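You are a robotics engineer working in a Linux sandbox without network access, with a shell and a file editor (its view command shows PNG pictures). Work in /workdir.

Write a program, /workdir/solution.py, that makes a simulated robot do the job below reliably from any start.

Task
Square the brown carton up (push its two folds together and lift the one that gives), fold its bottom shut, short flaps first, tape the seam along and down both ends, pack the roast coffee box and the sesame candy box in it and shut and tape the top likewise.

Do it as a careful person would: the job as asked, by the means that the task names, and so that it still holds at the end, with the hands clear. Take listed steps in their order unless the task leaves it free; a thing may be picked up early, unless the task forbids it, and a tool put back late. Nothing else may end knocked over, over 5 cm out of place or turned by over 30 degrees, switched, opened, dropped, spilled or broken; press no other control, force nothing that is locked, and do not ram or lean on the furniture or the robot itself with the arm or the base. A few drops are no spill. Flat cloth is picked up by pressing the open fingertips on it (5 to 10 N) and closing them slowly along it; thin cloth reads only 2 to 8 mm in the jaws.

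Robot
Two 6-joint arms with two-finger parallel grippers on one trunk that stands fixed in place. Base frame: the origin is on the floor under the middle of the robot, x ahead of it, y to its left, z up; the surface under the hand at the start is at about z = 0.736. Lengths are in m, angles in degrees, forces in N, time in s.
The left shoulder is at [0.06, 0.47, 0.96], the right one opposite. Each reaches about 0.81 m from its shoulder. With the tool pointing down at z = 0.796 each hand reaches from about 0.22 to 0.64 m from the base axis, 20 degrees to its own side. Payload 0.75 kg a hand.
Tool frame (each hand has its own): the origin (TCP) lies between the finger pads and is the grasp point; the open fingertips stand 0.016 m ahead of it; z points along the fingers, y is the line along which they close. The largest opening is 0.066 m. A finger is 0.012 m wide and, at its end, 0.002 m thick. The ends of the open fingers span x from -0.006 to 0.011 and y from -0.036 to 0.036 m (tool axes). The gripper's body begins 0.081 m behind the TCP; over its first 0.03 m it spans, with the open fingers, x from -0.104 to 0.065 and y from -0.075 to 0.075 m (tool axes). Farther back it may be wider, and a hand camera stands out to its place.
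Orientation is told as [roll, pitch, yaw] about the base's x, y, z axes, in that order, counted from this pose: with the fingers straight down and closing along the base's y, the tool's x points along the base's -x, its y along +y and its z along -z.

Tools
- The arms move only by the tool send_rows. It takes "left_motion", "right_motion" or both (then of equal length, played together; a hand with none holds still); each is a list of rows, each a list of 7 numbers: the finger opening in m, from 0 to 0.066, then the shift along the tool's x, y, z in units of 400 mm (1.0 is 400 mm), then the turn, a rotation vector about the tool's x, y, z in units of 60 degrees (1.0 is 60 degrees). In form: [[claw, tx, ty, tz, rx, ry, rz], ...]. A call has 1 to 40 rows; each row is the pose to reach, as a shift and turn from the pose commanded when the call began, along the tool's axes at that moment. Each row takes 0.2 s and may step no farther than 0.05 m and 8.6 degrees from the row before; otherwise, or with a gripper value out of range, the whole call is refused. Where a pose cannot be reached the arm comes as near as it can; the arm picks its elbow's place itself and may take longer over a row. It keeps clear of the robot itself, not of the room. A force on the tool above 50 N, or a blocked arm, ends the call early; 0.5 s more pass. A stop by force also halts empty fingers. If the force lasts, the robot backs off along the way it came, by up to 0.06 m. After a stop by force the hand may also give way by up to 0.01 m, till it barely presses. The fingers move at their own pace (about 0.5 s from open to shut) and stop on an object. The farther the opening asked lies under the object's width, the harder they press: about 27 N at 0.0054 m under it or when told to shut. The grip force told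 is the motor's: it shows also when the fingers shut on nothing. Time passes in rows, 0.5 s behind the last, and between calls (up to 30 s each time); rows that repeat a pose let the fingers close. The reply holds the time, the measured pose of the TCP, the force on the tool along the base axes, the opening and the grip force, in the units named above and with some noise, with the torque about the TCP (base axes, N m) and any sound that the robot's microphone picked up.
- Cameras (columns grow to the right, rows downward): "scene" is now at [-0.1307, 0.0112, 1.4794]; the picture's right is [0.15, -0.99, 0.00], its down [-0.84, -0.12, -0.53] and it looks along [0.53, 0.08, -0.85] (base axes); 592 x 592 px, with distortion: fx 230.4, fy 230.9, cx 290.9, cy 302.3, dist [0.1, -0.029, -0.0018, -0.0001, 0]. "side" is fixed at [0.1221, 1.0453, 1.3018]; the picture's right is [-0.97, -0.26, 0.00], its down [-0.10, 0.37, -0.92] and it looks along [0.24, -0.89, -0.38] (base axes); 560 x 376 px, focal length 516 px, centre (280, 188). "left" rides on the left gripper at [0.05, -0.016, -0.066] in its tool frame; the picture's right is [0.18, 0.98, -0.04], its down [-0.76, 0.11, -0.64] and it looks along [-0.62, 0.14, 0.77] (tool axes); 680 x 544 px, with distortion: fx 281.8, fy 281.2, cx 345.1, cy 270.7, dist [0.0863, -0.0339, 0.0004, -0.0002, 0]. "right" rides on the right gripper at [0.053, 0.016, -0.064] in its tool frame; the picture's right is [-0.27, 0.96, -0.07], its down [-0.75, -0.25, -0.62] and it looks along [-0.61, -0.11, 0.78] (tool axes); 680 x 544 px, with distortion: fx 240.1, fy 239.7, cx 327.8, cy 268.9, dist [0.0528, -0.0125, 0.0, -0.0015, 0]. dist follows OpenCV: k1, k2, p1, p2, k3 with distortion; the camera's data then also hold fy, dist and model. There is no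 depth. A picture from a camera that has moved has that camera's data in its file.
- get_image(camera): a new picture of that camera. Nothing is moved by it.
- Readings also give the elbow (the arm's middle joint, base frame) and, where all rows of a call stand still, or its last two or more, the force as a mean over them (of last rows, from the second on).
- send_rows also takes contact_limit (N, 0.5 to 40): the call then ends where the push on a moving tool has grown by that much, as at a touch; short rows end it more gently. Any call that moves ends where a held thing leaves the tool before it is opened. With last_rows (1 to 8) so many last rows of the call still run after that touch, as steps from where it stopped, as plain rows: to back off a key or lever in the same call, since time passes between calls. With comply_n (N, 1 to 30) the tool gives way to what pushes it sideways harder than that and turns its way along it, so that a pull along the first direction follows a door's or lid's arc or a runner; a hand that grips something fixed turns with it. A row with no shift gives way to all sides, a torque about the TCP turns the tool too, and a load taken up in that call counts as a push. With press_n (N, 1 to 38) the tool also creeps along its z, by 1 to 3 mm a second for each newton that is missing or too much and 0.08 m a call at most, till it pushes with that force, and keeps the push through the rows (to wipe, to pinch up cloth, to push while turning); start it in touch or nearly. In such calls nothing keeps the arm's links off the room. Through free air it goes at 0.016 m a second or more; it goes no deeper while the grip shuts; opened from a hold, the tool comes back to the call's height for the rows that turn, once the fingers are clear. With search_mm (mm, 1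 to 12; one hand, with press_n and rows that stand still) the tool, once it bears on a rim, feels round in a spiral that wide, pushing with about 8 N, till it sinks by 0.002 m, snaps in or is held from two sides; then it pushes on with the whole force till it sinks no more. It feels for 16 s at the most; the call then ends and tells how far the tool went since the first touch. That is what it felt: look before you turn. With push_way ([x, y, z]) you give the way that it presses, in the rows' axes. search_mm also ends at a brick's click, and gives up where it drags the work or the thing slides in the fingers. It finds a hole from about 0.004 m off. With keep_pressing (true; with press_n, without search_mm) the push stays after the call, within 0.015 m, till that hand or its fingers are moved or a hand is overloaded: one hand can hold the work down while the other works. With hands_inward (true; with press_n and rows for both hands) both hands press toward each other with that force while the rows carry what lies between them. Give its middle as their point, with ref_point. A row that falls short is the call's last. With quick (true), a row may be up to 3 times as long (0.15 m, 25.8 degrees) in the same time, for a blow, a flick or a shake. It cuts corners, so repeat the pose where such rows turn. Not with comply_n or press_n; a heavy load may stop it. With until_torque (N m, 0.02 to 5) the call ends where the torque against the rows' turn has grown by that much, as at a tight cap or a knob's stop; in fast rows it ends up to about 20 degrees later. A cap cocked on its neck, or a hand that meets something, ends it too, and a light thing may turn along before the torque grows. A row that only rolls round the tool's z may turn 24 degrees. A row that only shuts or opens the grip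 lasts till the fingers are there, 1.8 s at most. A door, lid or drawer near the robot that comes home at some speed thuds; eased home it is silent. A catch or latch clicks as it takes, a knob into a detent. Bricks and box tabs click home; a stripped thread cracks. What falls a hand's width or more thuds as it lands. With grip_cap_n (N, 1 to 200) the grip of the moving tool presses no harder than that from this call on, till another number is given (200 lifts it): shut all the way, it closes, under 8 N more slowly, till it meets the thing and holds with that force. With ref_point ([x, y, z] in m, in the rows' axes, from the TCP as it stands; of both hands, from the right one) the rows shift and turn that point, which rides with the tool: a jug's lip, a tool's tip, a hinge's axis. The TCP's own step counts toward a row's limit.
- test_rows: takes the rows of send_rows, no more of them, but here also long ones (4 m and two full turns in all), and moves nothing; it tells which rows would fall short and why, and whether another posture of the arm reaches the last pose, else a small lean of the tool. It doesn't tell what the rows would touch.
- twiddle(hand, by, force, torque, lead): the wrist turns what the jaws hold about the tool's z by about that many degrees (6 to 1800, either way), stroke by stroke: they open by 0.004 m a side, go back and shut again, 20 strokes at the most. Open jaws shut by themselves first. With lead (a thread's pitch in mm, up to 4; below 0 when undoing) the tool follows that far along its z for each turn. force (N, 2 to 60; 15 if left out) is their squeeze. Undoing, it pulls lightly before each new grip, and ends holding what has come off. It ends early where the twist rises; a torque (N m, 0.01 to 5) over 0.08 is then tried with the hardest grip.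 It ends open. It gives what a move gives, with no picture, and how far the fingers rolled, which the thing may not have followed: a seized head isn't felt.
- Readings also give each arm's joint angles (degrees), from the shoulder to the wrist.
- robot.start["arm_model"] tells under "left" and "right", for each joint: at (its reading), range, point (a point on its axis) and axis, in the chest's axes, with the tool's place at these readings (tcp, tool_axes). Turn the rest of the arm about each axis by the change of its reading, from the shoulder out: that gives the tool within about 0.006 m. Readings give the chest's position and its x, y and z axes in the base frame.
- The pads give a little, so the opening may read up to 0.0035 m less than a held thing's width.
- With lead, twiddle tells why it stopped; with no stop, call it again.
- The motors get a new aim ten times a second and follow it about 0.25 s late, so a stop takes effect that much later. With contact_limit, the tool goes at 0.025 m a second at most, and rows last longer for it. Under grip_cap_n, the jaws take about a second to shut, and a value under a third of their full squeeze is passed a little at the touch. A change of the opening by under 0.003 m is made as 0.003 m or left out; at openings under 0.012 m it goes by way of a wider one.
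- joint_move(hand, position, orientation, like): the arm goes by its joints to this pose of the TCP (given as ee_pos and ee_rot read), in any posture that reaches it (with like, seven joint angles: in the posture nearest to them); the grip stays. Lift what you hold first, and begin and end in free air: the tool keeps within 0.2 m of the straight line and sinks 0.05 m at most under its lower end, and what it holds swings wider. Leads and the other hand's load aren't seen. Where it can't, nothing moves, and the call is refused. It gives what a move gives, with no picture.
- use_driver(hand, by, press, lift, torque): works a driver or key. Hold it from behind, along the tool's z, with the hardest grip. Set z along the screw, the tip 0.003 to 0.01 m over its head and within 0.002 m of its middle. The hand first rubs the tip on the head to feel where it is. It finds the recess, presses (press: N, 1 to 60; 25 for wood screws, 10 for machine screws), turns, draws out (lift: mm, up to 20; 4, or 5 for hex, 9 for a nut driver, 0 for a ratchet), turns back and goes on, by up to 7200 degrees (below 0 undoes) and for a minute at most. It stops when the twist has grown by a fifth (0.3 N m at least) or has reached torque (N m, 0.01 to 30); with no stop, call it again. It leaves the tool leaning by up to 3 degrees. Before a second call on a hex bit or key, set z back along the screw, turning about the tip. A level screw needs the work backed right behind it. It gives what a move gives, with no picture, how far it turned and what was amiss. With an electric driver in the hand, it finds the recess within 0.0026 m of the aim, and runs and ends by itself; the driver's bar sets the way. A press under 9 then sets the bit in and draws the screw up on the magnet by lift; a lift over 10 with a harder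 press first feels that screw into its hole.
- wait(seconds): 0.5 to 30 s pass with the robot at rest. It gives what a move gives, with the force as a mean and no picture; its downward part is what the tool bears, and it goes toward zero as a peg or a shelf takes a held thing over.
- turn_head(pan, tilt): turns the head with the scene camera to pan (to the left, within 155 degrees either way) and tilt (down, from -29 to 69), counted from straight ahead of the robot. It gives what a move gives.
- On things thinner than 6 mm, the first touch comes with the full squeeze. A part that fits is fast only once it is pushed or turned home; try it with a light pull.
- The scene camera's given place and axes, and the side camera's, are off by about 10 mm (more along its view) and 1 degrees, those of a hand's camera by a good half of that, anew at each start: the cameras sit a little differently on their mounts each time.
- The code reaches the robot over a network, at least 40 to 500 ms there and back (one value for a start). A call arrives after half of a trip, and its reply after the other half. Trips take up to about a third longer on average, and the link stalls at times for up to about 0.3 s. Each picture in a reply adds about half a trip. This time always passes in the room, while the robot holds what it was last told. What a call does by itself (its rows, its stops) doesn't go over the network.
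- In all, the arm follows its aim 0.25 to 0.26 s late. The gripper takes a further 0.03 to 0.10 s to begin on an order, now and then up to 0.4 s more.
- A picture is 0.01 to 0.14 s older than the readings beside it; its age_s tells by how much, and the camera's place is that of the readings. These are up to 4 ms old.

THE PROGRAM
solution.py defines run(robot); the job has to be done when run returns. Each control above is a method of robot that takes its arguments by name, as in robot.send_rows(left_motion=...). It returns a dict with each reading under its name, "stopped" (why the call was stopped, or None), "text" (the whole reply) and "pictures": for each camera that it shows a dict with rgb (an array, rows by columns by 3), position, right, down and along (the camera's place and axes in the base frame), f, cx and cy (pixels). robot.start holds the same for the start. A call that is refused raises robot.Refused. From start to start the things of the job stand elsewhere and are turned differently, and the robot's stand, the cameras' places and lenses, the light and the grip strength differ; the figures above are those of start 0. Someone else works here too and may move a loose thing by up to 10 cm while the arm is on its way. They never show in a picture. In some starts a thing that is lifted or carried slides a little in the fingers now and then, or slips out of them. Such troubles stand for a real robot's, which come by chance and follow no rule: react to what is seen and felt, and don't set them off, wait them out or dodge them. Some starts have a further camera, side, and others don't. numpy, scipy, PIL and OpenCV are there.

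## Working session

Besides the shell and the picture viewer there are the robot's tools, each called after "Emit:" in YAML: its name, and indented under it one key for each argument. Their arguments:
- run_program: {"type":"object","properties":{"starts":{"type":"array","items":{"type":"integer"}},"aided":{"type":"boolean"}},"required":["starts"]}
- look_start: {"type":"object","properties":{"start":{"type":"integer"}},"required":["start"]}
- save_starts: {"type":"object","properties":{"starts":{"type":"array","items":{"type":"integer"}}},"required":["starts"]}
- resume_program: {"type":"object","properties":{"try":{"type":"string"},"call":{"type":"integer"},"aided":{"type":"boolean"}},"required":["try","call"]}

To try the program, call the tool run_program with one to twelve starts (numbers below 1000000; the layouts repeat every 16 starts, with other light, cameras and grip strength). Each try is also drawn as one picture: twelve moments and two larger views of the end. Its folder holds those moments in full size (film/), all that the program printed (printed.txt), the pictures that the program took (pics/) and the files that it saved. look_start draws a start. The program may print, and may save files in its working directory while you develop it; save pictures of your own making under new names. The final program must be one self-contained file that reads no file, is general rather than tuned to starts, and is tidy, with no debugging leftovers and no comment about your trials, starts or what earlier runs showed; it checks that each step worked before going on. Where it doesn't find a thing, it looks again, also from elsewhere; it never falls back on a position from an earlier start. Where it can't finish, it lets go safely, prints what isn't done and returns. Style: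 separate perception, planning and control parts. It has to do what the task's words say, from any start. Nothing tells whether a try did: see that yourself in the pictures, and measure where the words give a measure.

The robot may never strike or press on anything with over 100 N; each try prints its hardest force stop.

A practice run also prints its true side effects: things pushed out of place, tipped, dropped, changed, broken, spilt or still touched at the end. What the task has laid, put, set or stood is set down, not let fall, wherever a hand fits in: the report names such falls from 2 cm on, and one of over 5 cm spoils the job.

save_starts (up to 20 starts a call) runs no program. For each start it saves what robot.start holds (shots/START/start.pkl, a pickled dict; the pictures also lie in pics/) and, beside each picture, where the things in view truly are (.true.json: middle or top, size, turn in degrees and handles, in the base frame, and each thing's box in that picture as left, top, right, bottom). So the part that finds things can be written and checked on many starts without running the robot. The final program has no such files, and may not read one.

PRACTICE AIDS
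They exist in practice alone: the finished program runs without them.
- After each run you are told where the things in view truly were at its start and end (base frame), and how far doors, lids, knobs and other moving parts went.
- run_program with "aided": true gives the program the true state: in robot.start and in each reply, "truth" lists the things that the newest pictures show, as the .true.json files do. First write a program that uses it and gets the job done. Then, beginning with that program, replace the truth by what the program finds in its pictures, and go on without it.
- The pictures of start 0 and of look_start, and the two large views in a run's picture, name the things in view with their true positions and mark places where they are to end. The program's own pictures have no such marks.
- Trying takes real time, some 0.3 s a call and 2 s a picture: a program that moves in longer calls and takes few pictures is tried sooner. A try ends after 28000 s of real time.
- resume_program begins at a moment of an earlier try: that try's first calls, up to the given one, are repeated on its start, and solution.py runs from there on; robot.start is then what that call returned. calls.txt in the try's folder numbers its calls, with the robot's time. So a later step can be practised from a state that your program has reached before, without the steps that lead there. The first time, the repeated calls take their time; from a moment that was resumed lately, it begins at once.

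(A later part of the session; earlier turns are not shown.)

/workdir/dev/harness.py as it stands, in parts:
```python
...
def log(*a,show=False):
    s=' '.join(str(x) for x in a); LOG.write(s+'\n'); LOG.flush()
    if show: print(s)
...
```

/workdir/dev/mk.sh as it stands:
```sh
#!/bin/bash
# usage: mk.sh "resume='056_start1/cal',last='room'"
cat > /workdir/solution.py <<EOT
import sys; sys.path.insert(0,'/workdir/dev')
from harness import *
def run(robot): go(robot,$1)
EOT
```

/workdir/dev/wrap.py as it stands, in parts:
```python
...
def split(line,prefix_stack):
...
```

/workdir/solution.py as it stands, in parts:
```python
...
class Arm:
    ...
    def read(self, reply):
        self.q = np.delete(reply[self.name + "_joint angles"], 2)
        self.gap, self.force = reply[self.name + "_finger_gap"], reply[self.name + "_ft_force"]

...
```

```bash
cd /workdir; dev/mk.sh "last='lay'"; python3 - <<'EOF'
import glob,re
# how many slide attempts the aided runs needed, by layout
from collections import defaultdict
R=defaultdict(list)
for f in sorted(glob.glob('/workdir/runs/*/log.txt')):
    r=f.split('/')[-2]
    if int(r[:3])<82: continue
    L=open(f).read()
    if '== lay' not in L: continue
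    s=L.split('== lay')[1].split('== ')[0]
    R[int(r.split('start')[1])%16].append(len(re.findall(r'see_flat \[slide_flat',s)))
for k in sorted(R): print(k,R[k])
EOF
```

```text
0 [1, 1, 1, 1]
2 [1]
3 [1, 1, 1, 1, 1, 1]
6 [1, 1, 1, 1, 1]
7 [1, 1, 2]
8 [1, 1, 1, 1, 1, 1]
9 [1, 1]
10 [1, 1, 1, 1]
11 [1]
12 [3, 3, 3, 4, 3]
13 [1]
14 [1, 1, 1, 1]
15 [1]
```

Emit:
run_program:
  starts: [292]
  aided: true

```text
start 292: the program ran to its end; ended at 329 s after 178 calls; force stops 0; side effects: none; picture: runs/140_start292/film.png
truly, at the start (base frame, m): brown carton middle [0.535, -0.14, 0.744], turned -99.0 degrees; roast coffee box middle [0.572, 0.075, 0.771], turned 53.0 degrees; brown carton inside top [0.491, -0.133, 0.821], turned -99.0 degrees; sesame candy box middle [0.411, 0.188, 0.761], turned -169.0 degrees; brown carton back bottom flap middle [0.424, -0.274, 0.754], turned to 0.0 degrees (shut 90.0, open 0.0); brown carton back wall middle [0.512, -0.288, 0.754], turned to 178.0 degrees (shut 90.0, open 0.0); red tape gun middle [0.46, -0.447, 0.772], turned -39.0 degrees; brown carton back top flap middle [0.599, -0.302, 0.754], turned to 0.0 degrees (shut 90.0, open 0.0); brown carton left bottom flap middle [0.457, -0.092, 0.751], turned to 0.0 degrees (shut 90.0, open 0.0); brown carton front bottom flap middle [0.447, -0.126, 0.744], turned to 0.0 degrees (shut 90.0, open 0.0); brown carton left wall middle [0.541, -0.105, 0.751], turned to 2.0 degrees (shut 90.0, open 0.0); brown carton front top flap middle [0.623, -0.154, 0.744], turned to 0.0 degrees (shut 90.0, open 0.0); brown carton left top flap middle [0.625, -0.119, 0.751], turned to 0.0 degrees (shut 90.0, open 0.0); carton leaflet middle [0.778, -0.331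, 0.875], turned -100.0 degrees
truly, at the end (base frame, m): roast coffee box middle [0.581, 0.399, 0.771], turned 172.0 degrees; brown carton inside top [0.354, 0.085, 0.821], turned -98.0 degrees; sesame candy box middle [0.402, 0.426, 0.761], turned 173.0 degrees; brown carton right bottom flap middle [0.287, -0.092, 0.747], turned to -0.0 degrees (shut 90.0, open 0.0); brown carton left wall middle [0.403, 0.113, 0.751], turned to 2.0 degrees (shut 90.0, open 0.0); brown carton right wall middle [0.371, -0.105, 0.747], turned to 2.0 degrees (shut 90.0, open 0.0); brown carton left bottom flap middle [0.319, 0.125, 0.751], turned to 0.0 degrees (shut 90.0, open 0.0); brown carton back wall middle [0.376, -0.07, 0.754], turned to 178.0 degrees (shut 90.0, open 0.0); brown carton back bottom flap middle [0.288, -0.057, 0.754], turned to 0.0 degrees (shut 90.0, open 0.0); brown carton front bottom flap middle [0.31, 0.091, 0.744], turned to -0.0 degrees (shut 90.0, open 0.0); brown carton left top flap middle [0.487, 0.101, 0.751], turned to 0.0 degrees (shut 90.0, open 0.0); brown carton back top flap middle [0.464, -0.083, 0.754], turned to 0.0 degrees (shut 90.0, open 0.0); brown carton front top flap middle [0.486, 0.065, 0.745], turned to 0.3 degrees (shut 90.0, open 0.0); red tape gun middle [0.46, -0.447, 0.772], turned -39.0 degrees
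truly, parts that move: brown carton back bottom flap turns from 90 (shut) to 0 (open) degrees: 0 at the start, 0 to 0 on the way, 0 at the end; brown carton back wall turns from 90 (shut) to 0 (open) degrees: 178 at the start, 178 to 178 on the way, 178 at the end; brown carton back top flap turns from 90 (shut) to 0 (open) degrees: 0 at the start, 0 to 0 on the way, 0 at the end; brown carton left bottom flap turns from 90 (shut) to 0 (open) degrees: 0 at the start, 0 to 0 on the way, 0 at the end; brown carton front bottom flap turns from 90 (shut) to 0 (open) degrees: 0 at the start, 0 to 0 on the way, -0 at the end; brown carton left wall turns from 90 (shut) to 0 (open) degrees: 2 at the start, 2 to 2 on the way, 2 at the end; brown carton front top flap turns from 90 (shut) to 0 (open) degrees: 0 at the start, 0 to 0.3 on the way, 0.3 at the end; brown carton left top flap turns from 90 (shut) to 0 (open) degrees: 0 at the start, 0 to 0 on the way, 0 at the end
125 Trying again, because the fingers missed the roast coffee box
reached lay 178 328.8
```

```bash
cd /workdir; sed -n '/== lay/,$p' runs/140_start292/log.txt | sed 's/<lay_out:[0-9]*//' | cut -c1-200; grep "^done" runs/140_start292/log.txt
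```

```text
== lay
156 see_flat [lay_out:351] [ 0.533 -0.146  0.739] -100.0 sup [0.97, 0.82] 0.2s
  157 299s [swing:132<travel:139<slide_flat:327] l [508 -15 825] lag[5 2 4] F[ 2 -2  2] g0.0/26N
  158 302s [swing:132<travel:139<slide_flat:327] r [ 443 -405  831] lag[1 3 0] F[ 1 -1  2] g0.0/26N
160 see_flat [slide_flat:328] [ 0.533 -0.146  0.739] -99.9 sup [0.93, 0.92] 0.2s
  161 306s [slide_flat:331] l [512  -7 784] lag[2 1 1] F[ 1 -2  2] g0.0/26N | r [ 443 -410  785] lag[0 0 1] F[1 1 3] g0.0/26N
  162 307s [slide_flat:331] l [513  -5 767] lag[ 1 -1  3] F[-6  6  2] g0.0/26N | r [ 440 -410  768] lag[3 0 2] F[-1  0  3] g0.0/26N
  163 308s [slide_flat:331] l [517  -8 765] lag[-3  0 -3] F[-7  7  3] g0.0/26N | r [ 443 -409  764] lag[ 0  1 -1] F[-3 -2  3] g0.0/26N
  164 309s [slide_flat:331] l [514 -12 762] lag[-1  0 -1] F[-8  8  2] g0.0/26N | r [ 445 -405  764] lag[-2  0 -1] F[-3 -2  3] g0.0/26N
  165 310s [slide_flat:331] l [512 -15 761] lag[ 1  0 -1] F[-8  8  2] g0.0/26N | r [ 446 -400  762] lag[-1  0  0] F[-4 -2  2] g0.0/26N
  166 311s [slide_flat:331] l [513 -19 759] lag[-1  0  0] F[-7  8  3] g0.0/26N | r [ 446 -398  761] lag[-1  1  0] F[-3 -2  2] g0.0/26N
  167 312s [slide_flat:334] l [515 -19 759] lag[-3 -4  1] F[-8 10  2] g0.0/26N | r [ 445 -396  761] lag[1 3 0] F[-4 -4  3] g0.0/26N
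  168 313s [slide_flat:338] l [512 -19 758] lag[-1 -2  2] F[ 6  4 -5] g0.0/25N | r [ 447 -396  762] lag[-2  1 -2] F[-1 -9 -2] g0.0/26N
  169 314s [slide_flat:340] l [511 -18 766] lag[ 1 -3  4] F[12 -1 -5] g0.0/26N | r [ 446 -395  772] lag[-1  0 -1] F[ 0 -8 -4] g0.0/25N
  170 318s [slide_flat:340] l [445  89 769] lag[ 1 -2  1] F[ 6  1 -4] g0.0/26N | r [ 378 -285  771] lag[ 2 -1  0] F[ -4 -11   1] g0.0/25N
  171 321s [slide_flat:340] l [378 195 770] lag[2 0 1] F[ 5  2 -4] g0.0/26N | r [ 313 -177  771] lag[ 1 -1  0] F[ -3 -12   2] g0.0/26N
  172 322s [slide_flat:340] l [378 195 770] lag[3 0 1] F[ 6  2 -4] g0.0/26N | r [ 313 -176  772] lag[ 2 -2  0] F[ -2 -13   2] g0.0/25N
  173 323s [slide_flat:343] l [378 198 762] lag[ 3 -3  2] F[-1  6  3] g0.0/26N | r [ 314 -174  767] lag[ 0 -4 -1] F[-1 -9  2] g0.0/26N
  174 324s [slide_flat:344] l [382 211 765] lag[1 0 0] F[ 4 -3 -4] g0.0/26N | r [ 310 -191  766] lag[ 2 -2 -1] F[ 2  4 -3] g0.0/26N
  175 326s [slide_flat:345] l [382 210 813] lag[1 0 1] F[ 0  0 -3] g0.0/26N | r [ 310 -193  816] lag[ 2  0 -1] F[-1  0 -2] g0.0/26N
177 see_flat [lay_out:351] [0.399 0.074 0.739] -99.5 sup [0.96, 0.88] 0.2s
done lay: call 178 t=329
done cal: call 60 t=118
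done places: call 67 t=129
done room1: call 90 t=167
done room: call 154 t=290
done lay: call 178 t=329
```

```bash
cd /workdir; cat > dev/peek_stub.py <<'EOF'
def run(robot):
    s=robot.start
    for h in('left','right'): print(h,s[h+'_ee_pos'],s[h+'_ee_rot'],s[h+'_ft_force'])
    T={}
    for c in('scene','left','right'):
        T.update({t['name']:t for t in robot.get_image(camera=c).get('truth') or []})
    for n in('brown carton','brown carton left wall','brown carton back wall','red tape gun'):
        if n in T: print(n,T[n]['centre'],T[n].get('yaw'),T[n].get('tilt'))
EOF
cp dev/peek_stub.py solution.py
```

```text
(no output)
```

Emit:
resume_program:
  try: "139_start292"
  call: 144
  aided: true

```text
start 292: the program ran to its end; ended at 264 s after 3 calls; force stops 0; side effects: gift carton left is still touched; parcel gun is still touched; picture: runs/141_start292/film.png
truly, at the start (base frame, m): brown carton middle [0.535, -0.14, 0.744], turned -99.0 degrees; roast coffee box middle [0.572, 0.075, 0.771], turned 53.0 degrees; brown carton inside top [0.491, -0.133, 0.821], turned -99.0 degrees; sesame candy box middle [0.411, 0.188, 0.761], turned -169.0 degrees; brown carton back bottom flap middle [0.424, -0.274, 0.754], turned to 0.0 degrees (shut 90.0, open 0.0); brown carton back wall middle [0.512, -0.288, 0.754], turned to 178.0 degrees (shut 90.0, open 0.0); red tape gun middle [0.46, -0.447, 0.772], turned -39.0 degrees; brown carton back top flap middle [0.599, -0.302, 0.754], turned to 0.0 degrees (shut 90.0, open 0.0); brown carton left bottom flap middle [0.457, -0.092, 0.751], turned to 0.0 degrees (shut 90.0, open 0.0); brown carton front bottom flap middle [0.447, -0.126, 0.744], turned to 0.0 degrees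 (shut 90.0, open 0.0); brown carton left wall middle [0.541, -0.105, 0.751], turned to 2.0 degrees (shut 90.0, open 0.0); brown carton front top flap middle [0.623, -0.154, 0.744], turned to 0.0 degrees (shut 90.0, open 0.0); brown carton left top flap middle [0.625, -0.119, 0.751], turned to 0.0 degrees (shut 90.0, open 0.0); carton leaflet middle [0.778, -0.331, 0.875], turned -100.0 degrees
truly, at the end (base frame, m): roast coffee box middle [0.583, 0.385, 0.771], turned 171.0 degrees; brown carton inside top [0.5, -0.13, 0.821], turned -100.0 degrees; sesame candy box middle [0.4, 0.428, 0.761], turned 173.0 degrees; red tape gun middle [0.466, -0.435, 0.772], turned -39.0 degrees; brown carton left bottom flap middle [0.466, -0.088, 0.751], turned to 0.0 degrees (shut 90.0, open 0.0); brown carton left wall middle [0.55, -0.104, 0.751], turned to 2.0 degrees (shut 90.0, open 0.0); brown carton back wall middle [0.517, -0.286, 0.753], turned to 178.0 degrees (shut 90.0, open 0.0); brown carton front bottom flap middle [0.456, -0.122, 0.745], turned to 0.0 degrees (shut 90.0, open 0.0); brown carton back bottom flap middle [0.43, -0.27, 0.753], turned to 0.0 degrees (shut 90.0, open 0.0); brown carton left top flap middle [0.634, -0.119, 0.751], turned to 0.0 degrees (shut 90.0, open 0.0); brown carton back top flap middle [0.604, -0.302, 0.753], turned to 0.0 degrees (shut 90.0, open 0.0); brown carton front top flap middle [0.631, -0.154, 0.745], turned to 0.0 degrees (shut 90.0, open 0.0); carton leaflet middle [0.778, -0.331, 0.875], turned -100.0 degrees
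truly, parts that move: brown carton back bottom flap turns from 90 (shut) to 0 (open) degrees: 0 at the start, 0 to 0 on the way, 0 at the end; brown carton back wall turns from 90 (shut) to 0 (open) degrees: 178 at the start, 178 to 178 on the way, 178 at the end; brown carton back top flap turns from 90 (shut) to 0 (open) degrees: 0 at the start, 0 to 0 on the way, 0 at the end; brown carton left bottom flap turns from 90 (shut) to 0 (open) degrees: 0 at the start, 0 to 0 on the way, 0 at the end; brown carton front bottom flap turns from 90 (shut) to 0 (open) degrees: 0 at the start, 0 to 0 on the way, 0 at the end; brown carton left wall turns from 90 (shut) to 0 (open) degrees: 2 at the start, 2 to 2 on the way, 2 at the end; brown carton front top flap turns from 90 (shut) to 0 (open) degrees: 0 at the start, 0 to 0 on the way, 0 at the end; brown carton left top flap turns from 90 (shut) to 0 (open) degrees: 0 at the start, 0 to 0 on the way, 0 at the end
left [0.5175, -0.0088, 0.7582] [-24.6, -15.9, -2.3] [-7.7, 9.6, 2.7]
right [0.4534, -0.3791, 0.7655] [-11.3, -21.2, -3.2] [-5.3, -6.0, 11.1]
brown carton [0.544, -0.138, 0.745] -100.0 0
brown carton left wall [0.55, -0.104, 0.751] None None
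brown carton back wall [0.517, -0.286, 0.753] None None
red tape gun [0.466, -0.435, 0.772] -39.0 0
```

Emit:
resume_program:
  try: "139_start292"
  call: 145
  aided: true

```text
start 292: the program ran to its end; ended at 265 s after 3 calls; force stops 0; side effects: gift carton front bottom is still touched; gift carton back is still touched; picture: runs/142_start292/film.png
truly, at the start (base frame, m): brown carton middle [0.535, -0.14, 0.744], turned -99.0 degrees; roast coffee box middle [0.572, 0.075, 0.771], turned 53.0 degrees; brown carton inside top [0.491, -0.133, 0.821], turned -99.0 degrees; sesame candy box middle [0.411, 0.188, 0.761], turned -169.0 degrees; brown carton back bottom flap middle [0.424, -0.274, 0.754], turned to 0.0 degrees (shut 90.0, open 0.0); brown carton back wall middle [0.512, -0.288, 0.754], turned to 178.0 degrees (shut 90.0, open 0.0); red tape gun middle [0.46, -0.447, 0.772], turned -39.0 degrees; brown carton back top flap middle [0.599, -0.302, 0.754], turned to 0.0 degrees (shut 90.0, open 0.0); brown carton left bottom flap middle [0.457, -0.092, 0.751], turned to 0.0 degrees (shut 90.0, open 0.0); brown carton front bottom flap middle [0.447, -0.126, 0.744], turned to 0.0 degrees (shut 90.0, open 0.0); brown carton left wall middle [0.541, -0.105, 0.751], turned to 2.0 degrees (shut 90.0, open 0.0); brown carton front top flap middle [0.623, -0.154, 0.744], turned to 0.0 degrees (shut 90.0, open 0.0); brown carton left top flap middle [0.625, -0.119, 0.751], turned to 0.0 degrees (shut 90.0, open 0.0); carton leaflet middle [0.778, -0.331, 0.875], turned -100.0 degrees
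truly, at the end (base frame, m): roast coffee box middle [0.583, 0.385, 0.771], turned 171.0 degrees; brown carton inside top [0.501, -0.13, 0.823], turned -100.0 degrees; sesame candy box middle [0.4, 0.428, 0.761], turned 173.0 degrees; red tape gun middle [0.466, -0.434, 0.772], turned -39.0 degrees; brown carton left bottom flap middle [0.467, -0.088, 0.753], turned to 0.0 degrees (shut 90.0, open 0.0); brown carton left wall middle [0.551, -0.103, 0.753], turned to 2.0 degrees (shut 90.0, open 0.0); brown carton back wall middle [0.518, -0.285, 0.754], turned to 178.0 degrees (shut 90.0, open 0.0); brown carton front bottom flap middle [0.457, -0.122, 0.746], turned to 0.0 degrees (shut 90.0, open 0.0); brown carton back bottom flap middle [0.431, -0.27, 0.754], turned to 0.2 degrees (shut 90.0, open 0.0); brown carton left top flap middle [0.634, -0.118, 0.752], turned to 0.0 degrees (shut 90.0, open 0.0); brown carton back top flap middle [0.605, -0.301, 0.753], turned to 0.0 degrees (shut 90.0, open 0.0); brown carton front top flap middle [0.632, -0.153, 0.745], turned to 0.0 degrees (shut 90.0, open 0.0); carton leaflet middle [0.778, -0.331, 0.875], turned -100.0 degrees
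truly, parts that move: brown carton back bottom flap turns from 90 (shut) to 0 (open) degrees: 0 at the start, 0 to 0.2 on the way, 0.2 at the end; brown carton back wall turns from 90 (shut) to 0 (open) degrees: 178 at the start, 178 to 178 on the way, 178 at the end; brown carton back top flap turns from 90 (shut) to 0 (open) degrees: 0 at the start, 0 to 0 on the way, 0 at the end; brown carton left bottom flap turns from 90 (shut) to 0 (open) degrees: 0 at the start, 0 to 0 on the way, 0 at the end; brown carton front bottom flap turns from 90 (shut) to 0 (open) degrees: 0 at the start, 0 to 0 on the way, 0 at the end; brown carton left wall turns from 90 (shut) to 0 (open) degrees: 2 at the start, 2 to 2 on the way, 2 at the end; brown carton front top flap turns from 90 (shut) to 0 (open) degrees: 0 at the start, 0 to 0 on the way, 0 at the end; brown carton left top flap turns from 90 (shut) to 0 (open) degrees: 0 at the start, 0 to 0 on the way, 0 at the end
left [0.513, -0.0103, 0.7593] [-24.6, -15.7, -3.2] [9.9, 0.4, 0.5]
right [0.4543, -0.3759, 0.7661] [-11.2, -21.7, -2.9] [-2.0, -10.8, 0.3]
brown carton [0.544, -0.138, 0.746] -100.0 1
brown carton left wall [0.551, -0.103, 0.753] None None
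brown carton back wall [0.518, -0.285, 0.754] None None
red tape gun [0.466, -0.434, 0.772] -39.0 0
```

```bash
cd /workdir; dev/build.sh; grep -n "def gun_bulk" -B40 -A8 src/b_shapes.py; sed -n 1,86p src/h_job.py; grep -n "def restore_gun" -B62 -A62 src/h_job.py; sed -n 925,1010p src/h_job.py
```

```text
  2873  15868 137881 /workdir/solution.py
124-    left, crease, right = -LENGTH / 2 - 0.0006, WIDTH - LENGTH / 2, WIDTH + LENGTH / 2 + 0.0006
125-    plates = ((left, crease, LONG_HINGE), (crease, right, LONG_HINGE),
126-              (left + 0.0036, crease, SHORT_HINGE + FLAP), (crease, right - 0.0036, HALF_TUBE - 0.0003))
127-    upper = [[(x, y, flat_top(x)) for x in (a, b) for y in (-half, half)] for a, b, half in plates]
128-    lower = [(x, y, CARD) for x in (left + 0.004, crease) for y in (0.001 - HALF_TUBE, HALF_TUBE - 0.001)]
129-    return [apply(base, plate) for plate in upper + [lower]]
130-
131-
132-def flat_bulk(base):
133-    return [apply(base, cuboid((-LENGTH / 2, -HALF_TUBE, 0), (LENGTH / 2 + WIDTH, HALF_TUBE, 0.014)))]
134-
135-
136-def gun_shape(base):
137-    """The coloured parts of the tape gun, above its side plate: handle, hub, roll, roller and the tape between."""
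138-    handle = np.vstack([cuboid((-0.154, -0.0277, 0.012) + bevel, (-0.023, -0.0063, 0.0466) - bevel)
139-                        for bevel in 0.0035 * (1 - np.eye(3))])
140-    roll, roller = cylinder(ROLL, ROLL_RADIUS, TAPE_WIDTH), cylinder(ROLLER, ROLLER_RADIUS, TAPE_WIDTH, 12)
141-    hub = cylinder(ROLL + 0.025 * Z, HUB_RADIUS, 0.001)
142-    return [apply(base, part) for part in (handle, hub, roll, roller, np.r_[roller[[7, 19]], roll[[1, 25]]])]
143-
144-
145-def gun_corners(base):
146-    return np.vstack([*gun_shape(base), apply(base, GUN_PLATE)])
147-
148-
149-def gun_side(base):
150-    """What the gun rests on."""
151-    return max(GUN_RESTS, key=lambda side: GUN_RESTS[side][2, :3] @ base[2, :3])
152-
153-
154-def gun_footing(base):
155-    """The level pose on the bench under the resting gun."""
156-    return base @ inverse(GUN_RESTS[gun_side(base)])
157-
158-
159-def about_hold(change):
160-    """A change of the gun's pose, made about the place where its handle is held."""
161-    return shift(*GUN_HOLD) @ change @ shift(*-GUN_HOLD)
162-
163-
164:def gun_bulk(base):
165-    return [apply(base, cuboid((-0.155, -0.03, 0), (-0.015, -0.005, 0.046))),
166-            apply(base, cuboid((-0.017, -0.05, 0), (0.095, 0.066, 0.058))),
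167-            apply(base, cuboid((0.07, -0.066, 0), (0.155, 0.02, 0.058)))]
168-
169-
170-def arm_spheres(links, gap):
171-    """Spheres (x, y, z, radius) that enclose an arm; the hand's come first."""
172-    shoulder, elbow, wrist, _, tool = links


# ----------------------------------------------------------------------------
# The job
# ----------------------------------------------------------------------------

SHUT = (90, 90, 90, 90)
GENTLE_SQUEEZES, FULL_SQUEEZE = (6, 9, 10, 11), 200
TRIES = 6

LYING_SPREAD = (0.02, 0.02, 0, 0, 0, 5, 6, 0, 0, 0, 0)
SUNKEN_SPREAD = (0.03, 0.03, 0, 0, 0, 8, 15, 0, 0, 0, 0)
HANGING_SPREAD = (0.02, 0.02, 0.01, 10, 10, 10, 10, 0, 0, 0, 0)
STANDING_SPREAD = (0.025, 0.025, 0, 0, 0, 10, 8, 3, 3, 3, 3)
OPEN_SPREAD = (0.025, 0.025, 0, 0, 0, 8, 1.5, 3, 3, 8, 6)
SHUT_SPREAD = (0.025, 0.025, 0, 0, 0, 8, 1.5, 0, 0, 0, 0)


def require(condition, complaint):
    if not condition:
        raise Failure(complaint)


def close_to(a, b, distance, angle):
    return norm((a - b)[:3, 3]) < distance and norm(rotation_between(a, b)) < angle


class Workshop:
    """What is known of the bench and the things on it, and how the arms get about among them."""

    def __init__(self, robot):
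        self.rig = Rig(robot)
        self.sight = Sight(self.rig)
        self.left, self.right = self.rig.arms
        self.room = Room(BENCH_HEIGHT, *np.ones(Plan.GRID.shape))
        self.flat = self.carton = self.gun = None
        self.boxes = {}

    def things(self, *but):
        """The bulk of the things that lie on the bench, without the named ones."""
        bulks = {name: box.shape() for name, box in self.boxes.items()}
        if self.gun is not None:
            bulks["tape gun"] = gun_bulk(self.gun)
        if self.carton or self.flat is not None:
            bulks["carton"] = self.carton.shape() if self.carton else flat_bulk(self.flat)
        return [solid for name, bulk in bulks.items() if name not in but for solid in bulk]

    def views_of(self, name, *arms):
        return [view.without(self.things(name)) for view in self.sight.look(*arms)]

    def glances(self, name, arms):
        """Views in which to seek a thing: as the arms stand, then with the idle ones parked, then from their hands."""
        views = self.views_of(name, *arms)
        yield views
        if arms:
            yield from (views[1:], views[:1])
            return
        idle = [arm for arm in self.rig.arms if not arm.holds and not arm.push.any()]
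        self.park(*idle)
        yield self.views_of(name)
        for arm in idle:
            for ahead, share in ((0.42, 0.75), (0.42, 0), (0.58, 0.4), (0.64, 0.85)):
                target = np.array([ahead, share * arm.model.shoulder[1], self.room.bench])
                for q in self.viewpoints(arm, target, 0.33, 1):
                    self.swing(arm, q, OPEN)
                    yield self.views_of(name, arm)[1:]
            self.park(arm)

    def viewpoints(self, arm, target, nearest, count):
        def is_free(q):
            return self.room.clearances(arm.spheres(q), cuboids, other.spheres(other.q)).min() > 0.06

        cuboids, other = self.things(), self.rig.other(arm)
        return viewpoints(arm.model, target, (nearest, 0.38), is_free, count)

    def seek(self, name, find, arms):
        for found in map(find, self.glances(name, arms)):
            if found is not None:
                return found
        raise Failure(f"the {name} is not to be seen")

    def see_flat(self, *arms):
        self.flat = self.seek("carton", lambda views: find_flat_carton(views, self.room.bench, last=self.flat), arms)
        self.carton = None
        return self.flat

654-        rig.move(right.to(right.pose, push=0))
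655-        rig.move(right.to(raised(right.aim, 0.08)))
656-        self.gun = end
657-
658-    def slide_gun(self, goal):
659-        """Slides or tips the resting gun toward a goal, and tells by what change of its pose that would be undone."""
660-        right, start = self.right, self.gun
661-        strokes = GunStrokes(right.model, self.room, self.things("tape gun"))
662-        stroke = strokes.toward(start, goal)
663-        if stroke is None:
664-            self.drag_gun(*strokes.drag(start))
665-        elif self.grip_gun(stroke.grip, *stroke.tools, *stroke.exits):
666-            self.rig.steer(right.to(*stroke.tools), most=4, again=1)
667-            self.release_gun(stroke.end, OPEN, *stroke.exits)
668-        else:
669-            return np.eye(4)
670-        return inverse(self.gun) @ start
671-
672-    def lift_gun(self):
673-        """Picks the gun up; where it lies awkwardly for the grip that it is worked with, it is slid a little first."""
674-        self.see_gun()
675-        for _ in range(5):
676-            place = next(gun_places(self.right.model, self.gun, GUN_GRIP, 7), None)
677-            require(place is not None, "the tape gun is out of reach")
678-            if not close_to(place, self.gun, 0.001, 1):
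679-                place = next(gun_places(self.right.model, self.gun, GUN_GRIP, 15), place)
680-                self.gun_way_back = self.slide_gun(place) @ self.gun_way_back
681-            elif self.grip_gun(GUN_GRIP):
682-                self.gun_home, self.gun = self.gun, None
683-                self.hold_gun(GUN_GRIP)
684-                self.rig.move(self.right.to(raised(self.right.aim, 0.06)), speed=0.04)
685-                return self.hold_gun(about_hold(turn_y(-4)) @ GUN_GRIP)
686-        raise Failure("the tape gun does not stay in its place")
687-
688-    def bring_gun(self):
689-        """Brings the gun upright to the carton's far end."""
690-        rim = self.see_carton(self.carton, SHUT_SPREAD).rim
691-        way = (rolling(rim @ shift(y=-0.13), 0.14, 0.02, 0), rolling(rim, 0.14, -TAIL, 0),
692-               rolling(rim, 0, 0, 0), rolling(rim, -0.126, -TAIL, 58))
693-        self.travel(self.right, *(gun @ self.gun_grip for gun in way))
694-        self.see_held_gun()
695-
696-    def hold_gun(self, grip):
697-        self.gun_grip = grip
698-        self.right.cargo = Cargo(filling_spheres(gun_bulk(np.eye(4)), grip), grip[2, :3], GUN_WEIGHT,
699-                                 apply(inverse(grip), GUN_MIDDLE), apply(inverse(grip), ROLLER))
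700-
701-    def see_held_gun(self):
702-        base = find_held_gun(self.sight.look(self.right), self.right.pose @ inverse(self.gun_grip))
703-        require(base is not None, "the tape gun does not sit in the hand")
704-        self.hold_gun(inverse(base) @ self.right.pose)
705-
706-    def return_gun(self):
707-        right, places = self.right, (self.gun_home @ about_hold(turn_z(turn)) for turn in (0, 5, -5, 10, -10))
708-        tools = ([raised(place @ self.gun_grip, height) for height in (0.05, 0.015, 0)] for place in places)
709-        way = next((way for way in tools if best_path(right.model, way, PARKED)), None)
710-        require(way, "the tape gun's place is out of reach")
711-        self.travel(right, *way)
712-        require(right.holds, "the tape gun has left the fingers")
713-        self.rig.steer(right.to(*way[1:]), most=3, speed=0.04)
714-        self.release_gun(way[-1] @ inverse(self.gun_grip), 0.05, raised(way[-1], 0.08))
715-
716:    def restore_gun(self):
717-        """Sees to it that the gun lies where it is due: it is laid down there, or else slid there and turned over."""
718-        if self.gun_home is None:
719-            return
720-        if self.gun_grip is not None:
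721-            self.return_gun()
722-        for _ in range(10):
723-            if close_to(self.see_gun(), self.gun_home, 0.02, 13):
724-                self.gun_home, self.gun_way_back = None, inverse(self.gun) @ self.gun_home @ self.gun_way_back
725-                return
726-            self.slide_gun(self.gun_home)
727-            self.park(self.right)
728-        raise Failure("the tape gun is not back in its place")
729-
730-    def gun_tool(self, along, height, tilt=0, across=0.0):
731-        return rolling(self.carton.rim @ shift(y=across), along, height, tilt) @ self.gun_grip
732-
733-    def roll(self, along, height, tilt, ahead=0, down=0, across=0.0):
734-        """Takes the roller to a point, pushing toward the far end and downward, and tells where it has got to."""
735-        right, rim = self.right, self.carton.rim
736-        tool = self.gun_tool(along, height, tilt, across)
737-        self.rig.move(right.to(tool, push=ahead * rim[:3, 0] - down * Z), speed=0.035)
738-        return apply(inverse(rim) @ right.pose, right.cargo.nose)
739-
740-    def tape_far_end(self):
741-        """Rolls up the wall and over its edge. A grip that gives presses only while it is led further in."""
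742-        rig, wall, across = self.rig, END + ROLLER_RADIUS, -0.006
743-        rig.listen()
744-        way = self.gun_tool(0.145, -0.02, across=-0.08), self.gun_tool(0.14, -TAIL)
745-        rig.steer(self.right.to(*way), most=2, speed=0.08)
746-        require("thud" not in rig.listen(), "the tape gun has slid in the hand")
747-        self.roll(wall, -TAIL, 0)
748-        for force in (6, 8, 10):
749-            give = np.clip(wall - 0.006 - self.roll(wall, -TAIL, 0, -force, across=across / 3)[0], 0, 0.008)
750-            if "rip" in rig.listen():
751-                break
752-        else:
753-            raise Failure("the tape does not take")
754-        self.right.ease()
755-        wall -= give / 2
756-        lag = self.roll(wall, -0.012, 6, -force, across=across / 2)[0] - wall
757-        for height in np.arange(-0.004, 0.03, 0.003):
758-            wall -= give / 4
759-            roller = self.roll(wall - 0.004, height, 6, -force, across=across)
760-            if roller[0] < wall + lag - 0.009:
761-                break
762-        for height in max(height, roller[2] - 0.002) + np.arange(0, 0.013, 0.003):
763-            if self.roll(0.108 - give, height, 6, -5, across=across)[0] < 0.096 - 2 * give:
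764-                return self.roll(0.095, ROLLER_RADIUS, 6, -4, 4, across)
765-        raise Failure("the roller is caught at the carton's edge")
766-
767-    def tape_seam(self):
768-        """Rolls along the seam; once the tape holds the flaps, the left hand makes way and presses beside it."""
769-        rig, left, rim = self.rig, self.left, self.carton.rim
770-        rig.listen()
771-        self.roll(0.06, ROLLER_RADIUS, 5, -2, 8, across=-0.003)
772-        self.roll(0.02, ROLLER_RADIUS, 5, -2, 12, across=-0.002)
773-        require("rip" in rig.listen(), "the tape does not unwind")
774-        rig.move(left.to(push=0))
775-        rig.move(left.to(raised(left.aim, 0.03)))
776-        rig.move(left.to(shift(*0.07 * rim[:3, 1]) @ left.aim, beside_seam(rim, 0.025), grip=0))
777-        rig.move(left.to(beside_seam(rim, 0.005)), speed=0.06)
778-        rig.move(left.to(push=-25 * Z))
    # Keeping order

    def tidy_up(self):
        """Takes the hands away, and slides the gun back by as much as it has been shifted in the course of the job."""
        if self.gun_home is None:
            self.gun_home = self.gun
        self.gun_home, self.gun_way_back = self.gun_home @ self.gun_way_back, np.eye(4)
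        self.park(self.left, self.right)
        self.restore_gun()

    def clear_hand(self, arm):
        """Sets down what the hand still holds, or else draws it back from what it touches."""
        arm.ease()
        self.rig.move(arm.to(arm.pose, push=0), hold=5 if arm.cargo.weight else 0)
        if arm.holds and arm.cargo.weight:
            self.rig.move(arm.to(raised(arm.aim, 0.03)), speed=0.05)
            if self.held_box is None:
                return self.return_gun()
            box = self.held_box[0]
            places = parking_places(self.room, self.left.model, self.places, box, self.things())
            return self.put_box(arm, [box.base, *places])
        if arm.cargo.weight:
            self.held_box, self.gun_grip, arm.cargo = None, None, arm.NOTHING
        if arm.holds:
            self.rig.move(arm.to(grip=min(OPEN, arm.gap + 0.025)), hold=2)
        self.rig.move(arm.to(backed(arm.aim, 0.07)), speed=0.06, grip_cap_n=FULL_SQUEEZE)

    def let_go(self, *arms):
        for arm in arms:
            for _ in range(TRIES):
                with suppress(Failure):
                    self.clear_hand(arm)
                if not arm.cargo.weight:
                    break
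        for arm in arms:
            with suppress(Failure):
                self.park(arm)

    def attempt(self, step, *arguments):
        """Does a step; where it fails, the hands let go and begin it anew. Flaps that wait for their tape stay held."""
        for left in range(TRIES, 0, -1):
            try:
                return step(*arguments)
            except Failure as failure:
                if left == 1:
                    raise
                print(f"Trying again, because {failure}")
                self.let_go(*([self.right] if step == self.tape else self.rig.arms))
                require(self.held_box is None, "a box could not be set down")

    def steps(self):
        """What has to be done, in its order, with the step that does it and that step's arguments."""
        return {"find the carton": [self.calibrate],
                "find the other things": [self.choose_places],
                "set one box ready": [self.make_room],
                "set the other box ready": [self.make_room],
                "lay the carton out": [self.lay_out],
                "measure the work place": [self.calibrate_again],
                "open the carton": [self.open_up],
                "stand it up": [self.stand_up],
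                "square it": [self.square_up],
                "fold the bottom shut": [self.fold],
                "tape the bottom": [self.tape],
                "turn the carton over": [self.turn_over],
                "spread its top flaps": [lambda: self.splay(self.places.packing)],
                "pack the roast coffee box": [self.pack, "roast coffee box"],
                "pack the sesame candy box": [self.pack, "sesame candy box"],
                "fold the top shut": [self.fold],
                "tape the top": [self.tape],
                "put the tape gun back": [self.tidy_up]}


def run(robot):
    job = Job(robot)
    undone = job.steps()
    try:
        for what, step in job.steps().items():
            job.attempt(*step)
            del undone[what]
    except Exception as trouble:
        print(f"Giving up, because {trouble}. Not done: {'; '.join(undone)}.")
        job.let_go(*job.rig.arms)
    else:
        print("The carton is packed, shut and taped.")
```

```bash
cd /workdir; grep -n "def arm_spheres" -B16 -A22 src/*.py | cut -d- -f3- | cut -c1-130; sed -n 222,287p src/f_poses.py
```

```text
def gun_footing(base):
    """The level pose on the bench under the resting gun."""
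    return base @ inverse(GUN_RESTS[gun_side(base)])


def about_hold(change):
    """A change of the gun's pose, made about the place where its handle is held."""
    return shift(*GUN_HOLD) @ change @ shift(*-GUN_HOLD)


def gun_bulk(base):
    return [apply(base, cuboid((-0.155, -0.03, 0), (-0.015, -0.005, 0.046))),
            apply(base, cuboid((-0.017, -0.05, 0), (0.095, 0.066, 0.058))),
            apply(base, cuboid((0.07, -0.066, 0), (0.155, 0.02, 0.058)))]


src/b_shapes.py:170:def arm_spheres(links, gap):
    """Spheres (x, y, z, radius) that enclose an arm; the hand's come first."""
    shoulder, elbow, wrist, _, tool = links
    finger = ((0.001, 0.010, 0.007), (0.005, -0.005, 0.013), (0.011, -0.025, 0.022), (0.016, -0.05, 0.029))
    hand = [(0.002, side * (gap / 2 + out), z, radius) for side in (-1, 1) for out, z, radius in finger]
    hand += [(0, y, -0.085, 0.03) for y in (-0.055, -0.02, 0.02, 0.055)]
    hand += [(0.055, 0, -0.078, 0.03), (-0.084, 0, -0.113, 0.038), (-0.01, 0, -0.125, 0.038), (0, 0, -0.165, 0.04)]
    hand = np.array(hand)
    spheres = [np.c_[apply(tool, hand[:, :3]), hand[:, 3]]]
    for start, end in ((wrist, elbow), (elbow, shoulder)):
        spheres.append(np.c_[np.linspace(start[:3, 3], end[:3, 3], 7, endpoint=False), np.full(7, 0.048)])
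    return np.vstack(spheres)
    return leaning(placed((*top, atan2(y, x))), 0.005 * Z, lean, aside, x=X)


@dataclass
class Stroke:
    """A move of the gun by its handle: the grip, the hand's poses with the gun and on leaving it, and the gun's end."""

    grip: np.ndarray
    tools: list
    exits: list
    end: np.ndarray


class GunStrokes:
    """How a hand moves the gun about on the bench."""

    def __init__(self, model, room, things):
        self.model, self.room, self.things = model, room, things
        places = np.array([(x, model.shoulder[1] + 0.02, room.bench) for x in np.arange(0.36, 0.48, 0.01)])
        roominess = np.minimum(Plan.at(room.inside, places) + 0.11, Plan.at(room.clear, places)).clip(max=0.23)
        self.handy_place = places[np.argmax(roominess - 0.3 * np.abs(places[:, 0] - 0.41))]

    def gap(self, *bases):
        """How far the gun keeps from all but the bench."""
        points = np.vstack([gun_corners(base) for base in bases]) * (1, 1, 0) + (self.room.bench + 0.06) * Z
        return self.room.clearances(np.c_[points, np.zeros(len(points))], self.things).min()

    def behind_fingers(self, q):
        return arm_spheres(self.model.links(q), OPEN)[FINGER_SPHERES:]

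    def is_free(self, q):
        return (self.model.margin(q) > 4 and q[2] > 22 and abs(q[4]) > 12 and elbow_room(self.model, q) > 0
                and self.room.clearances(self.behind_fingers(q), self.things).min() > 0)

    def stroke(self, way, end):
        for (along, lean), sense in product(GUN_SLIDING_GRIPS, (-1, 1)):
            grip, last = handle_grip(way[0], along, lean, sense), end @ handle_grip(end, along, lean, sense)
            (first, *tools), exits = (base @ grip for base in way), [last, raised(last, 0.08)]
            path = best_path(self.model, [raised(first, 0.1), first, *tools, *exits], PARKED)
            if path and all(map(self.is_free, path)):
                hand = self.behind_fingers(self.model.nearest(first, path[0]))
                if (cuboid_distances(hand[:, :3], gun_bulk(way[0])) - hand[:, 3]).min() > -0.005:
                    return Stroke(grip, [raised(tool, 0.001) for tool in tools], exits, end)
        return None

    def tipping(self, base, spare=0.0):
        way, end = gun_tipping(base)
        safe = min(self.gap(*way) - 0.03, *Plan.at(self.room.inside, [base[:3, 3], end[:3, 3]]) - 0.09) > spare
        return self.stroke(way, end) if safe else None

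    def toward(self, start, goal):
        """The next stroke for the gun to lie on its plate at the goal, or None; it is turned where there is room."""
        side = gun_side(start)
        goals = [goal, placed((*self.handy_place, heading(goal)))]
        if side != "plate":
            stroke = self.tipping(start)
            if stroke:
                return stroke
            places = (placed((x, self.model.shoulder[1] - y, self.room.bench, turn))
                      for x, y, turn in product((0.48, 0.44, 0.51), (0.04, 0.09, -0.02), (-40, -20, -140)))
            goals = [place for place in places if self.tipping(place @ GUN_RESTS[side], 0.01)]
        least = min(0, self.gap(start), self.gap(goal)) - 0.005
        unturned = gun_slides(start, [placed((*self.handy_place, heading(gun_footing(start))))])
        ways = (way for way in chain(gun_slides(start, goals), unturned) if self.gap(*way) > least)
        return next(filter(None, (self.stroke(way, way[-1]) for way in ways)), None)
```

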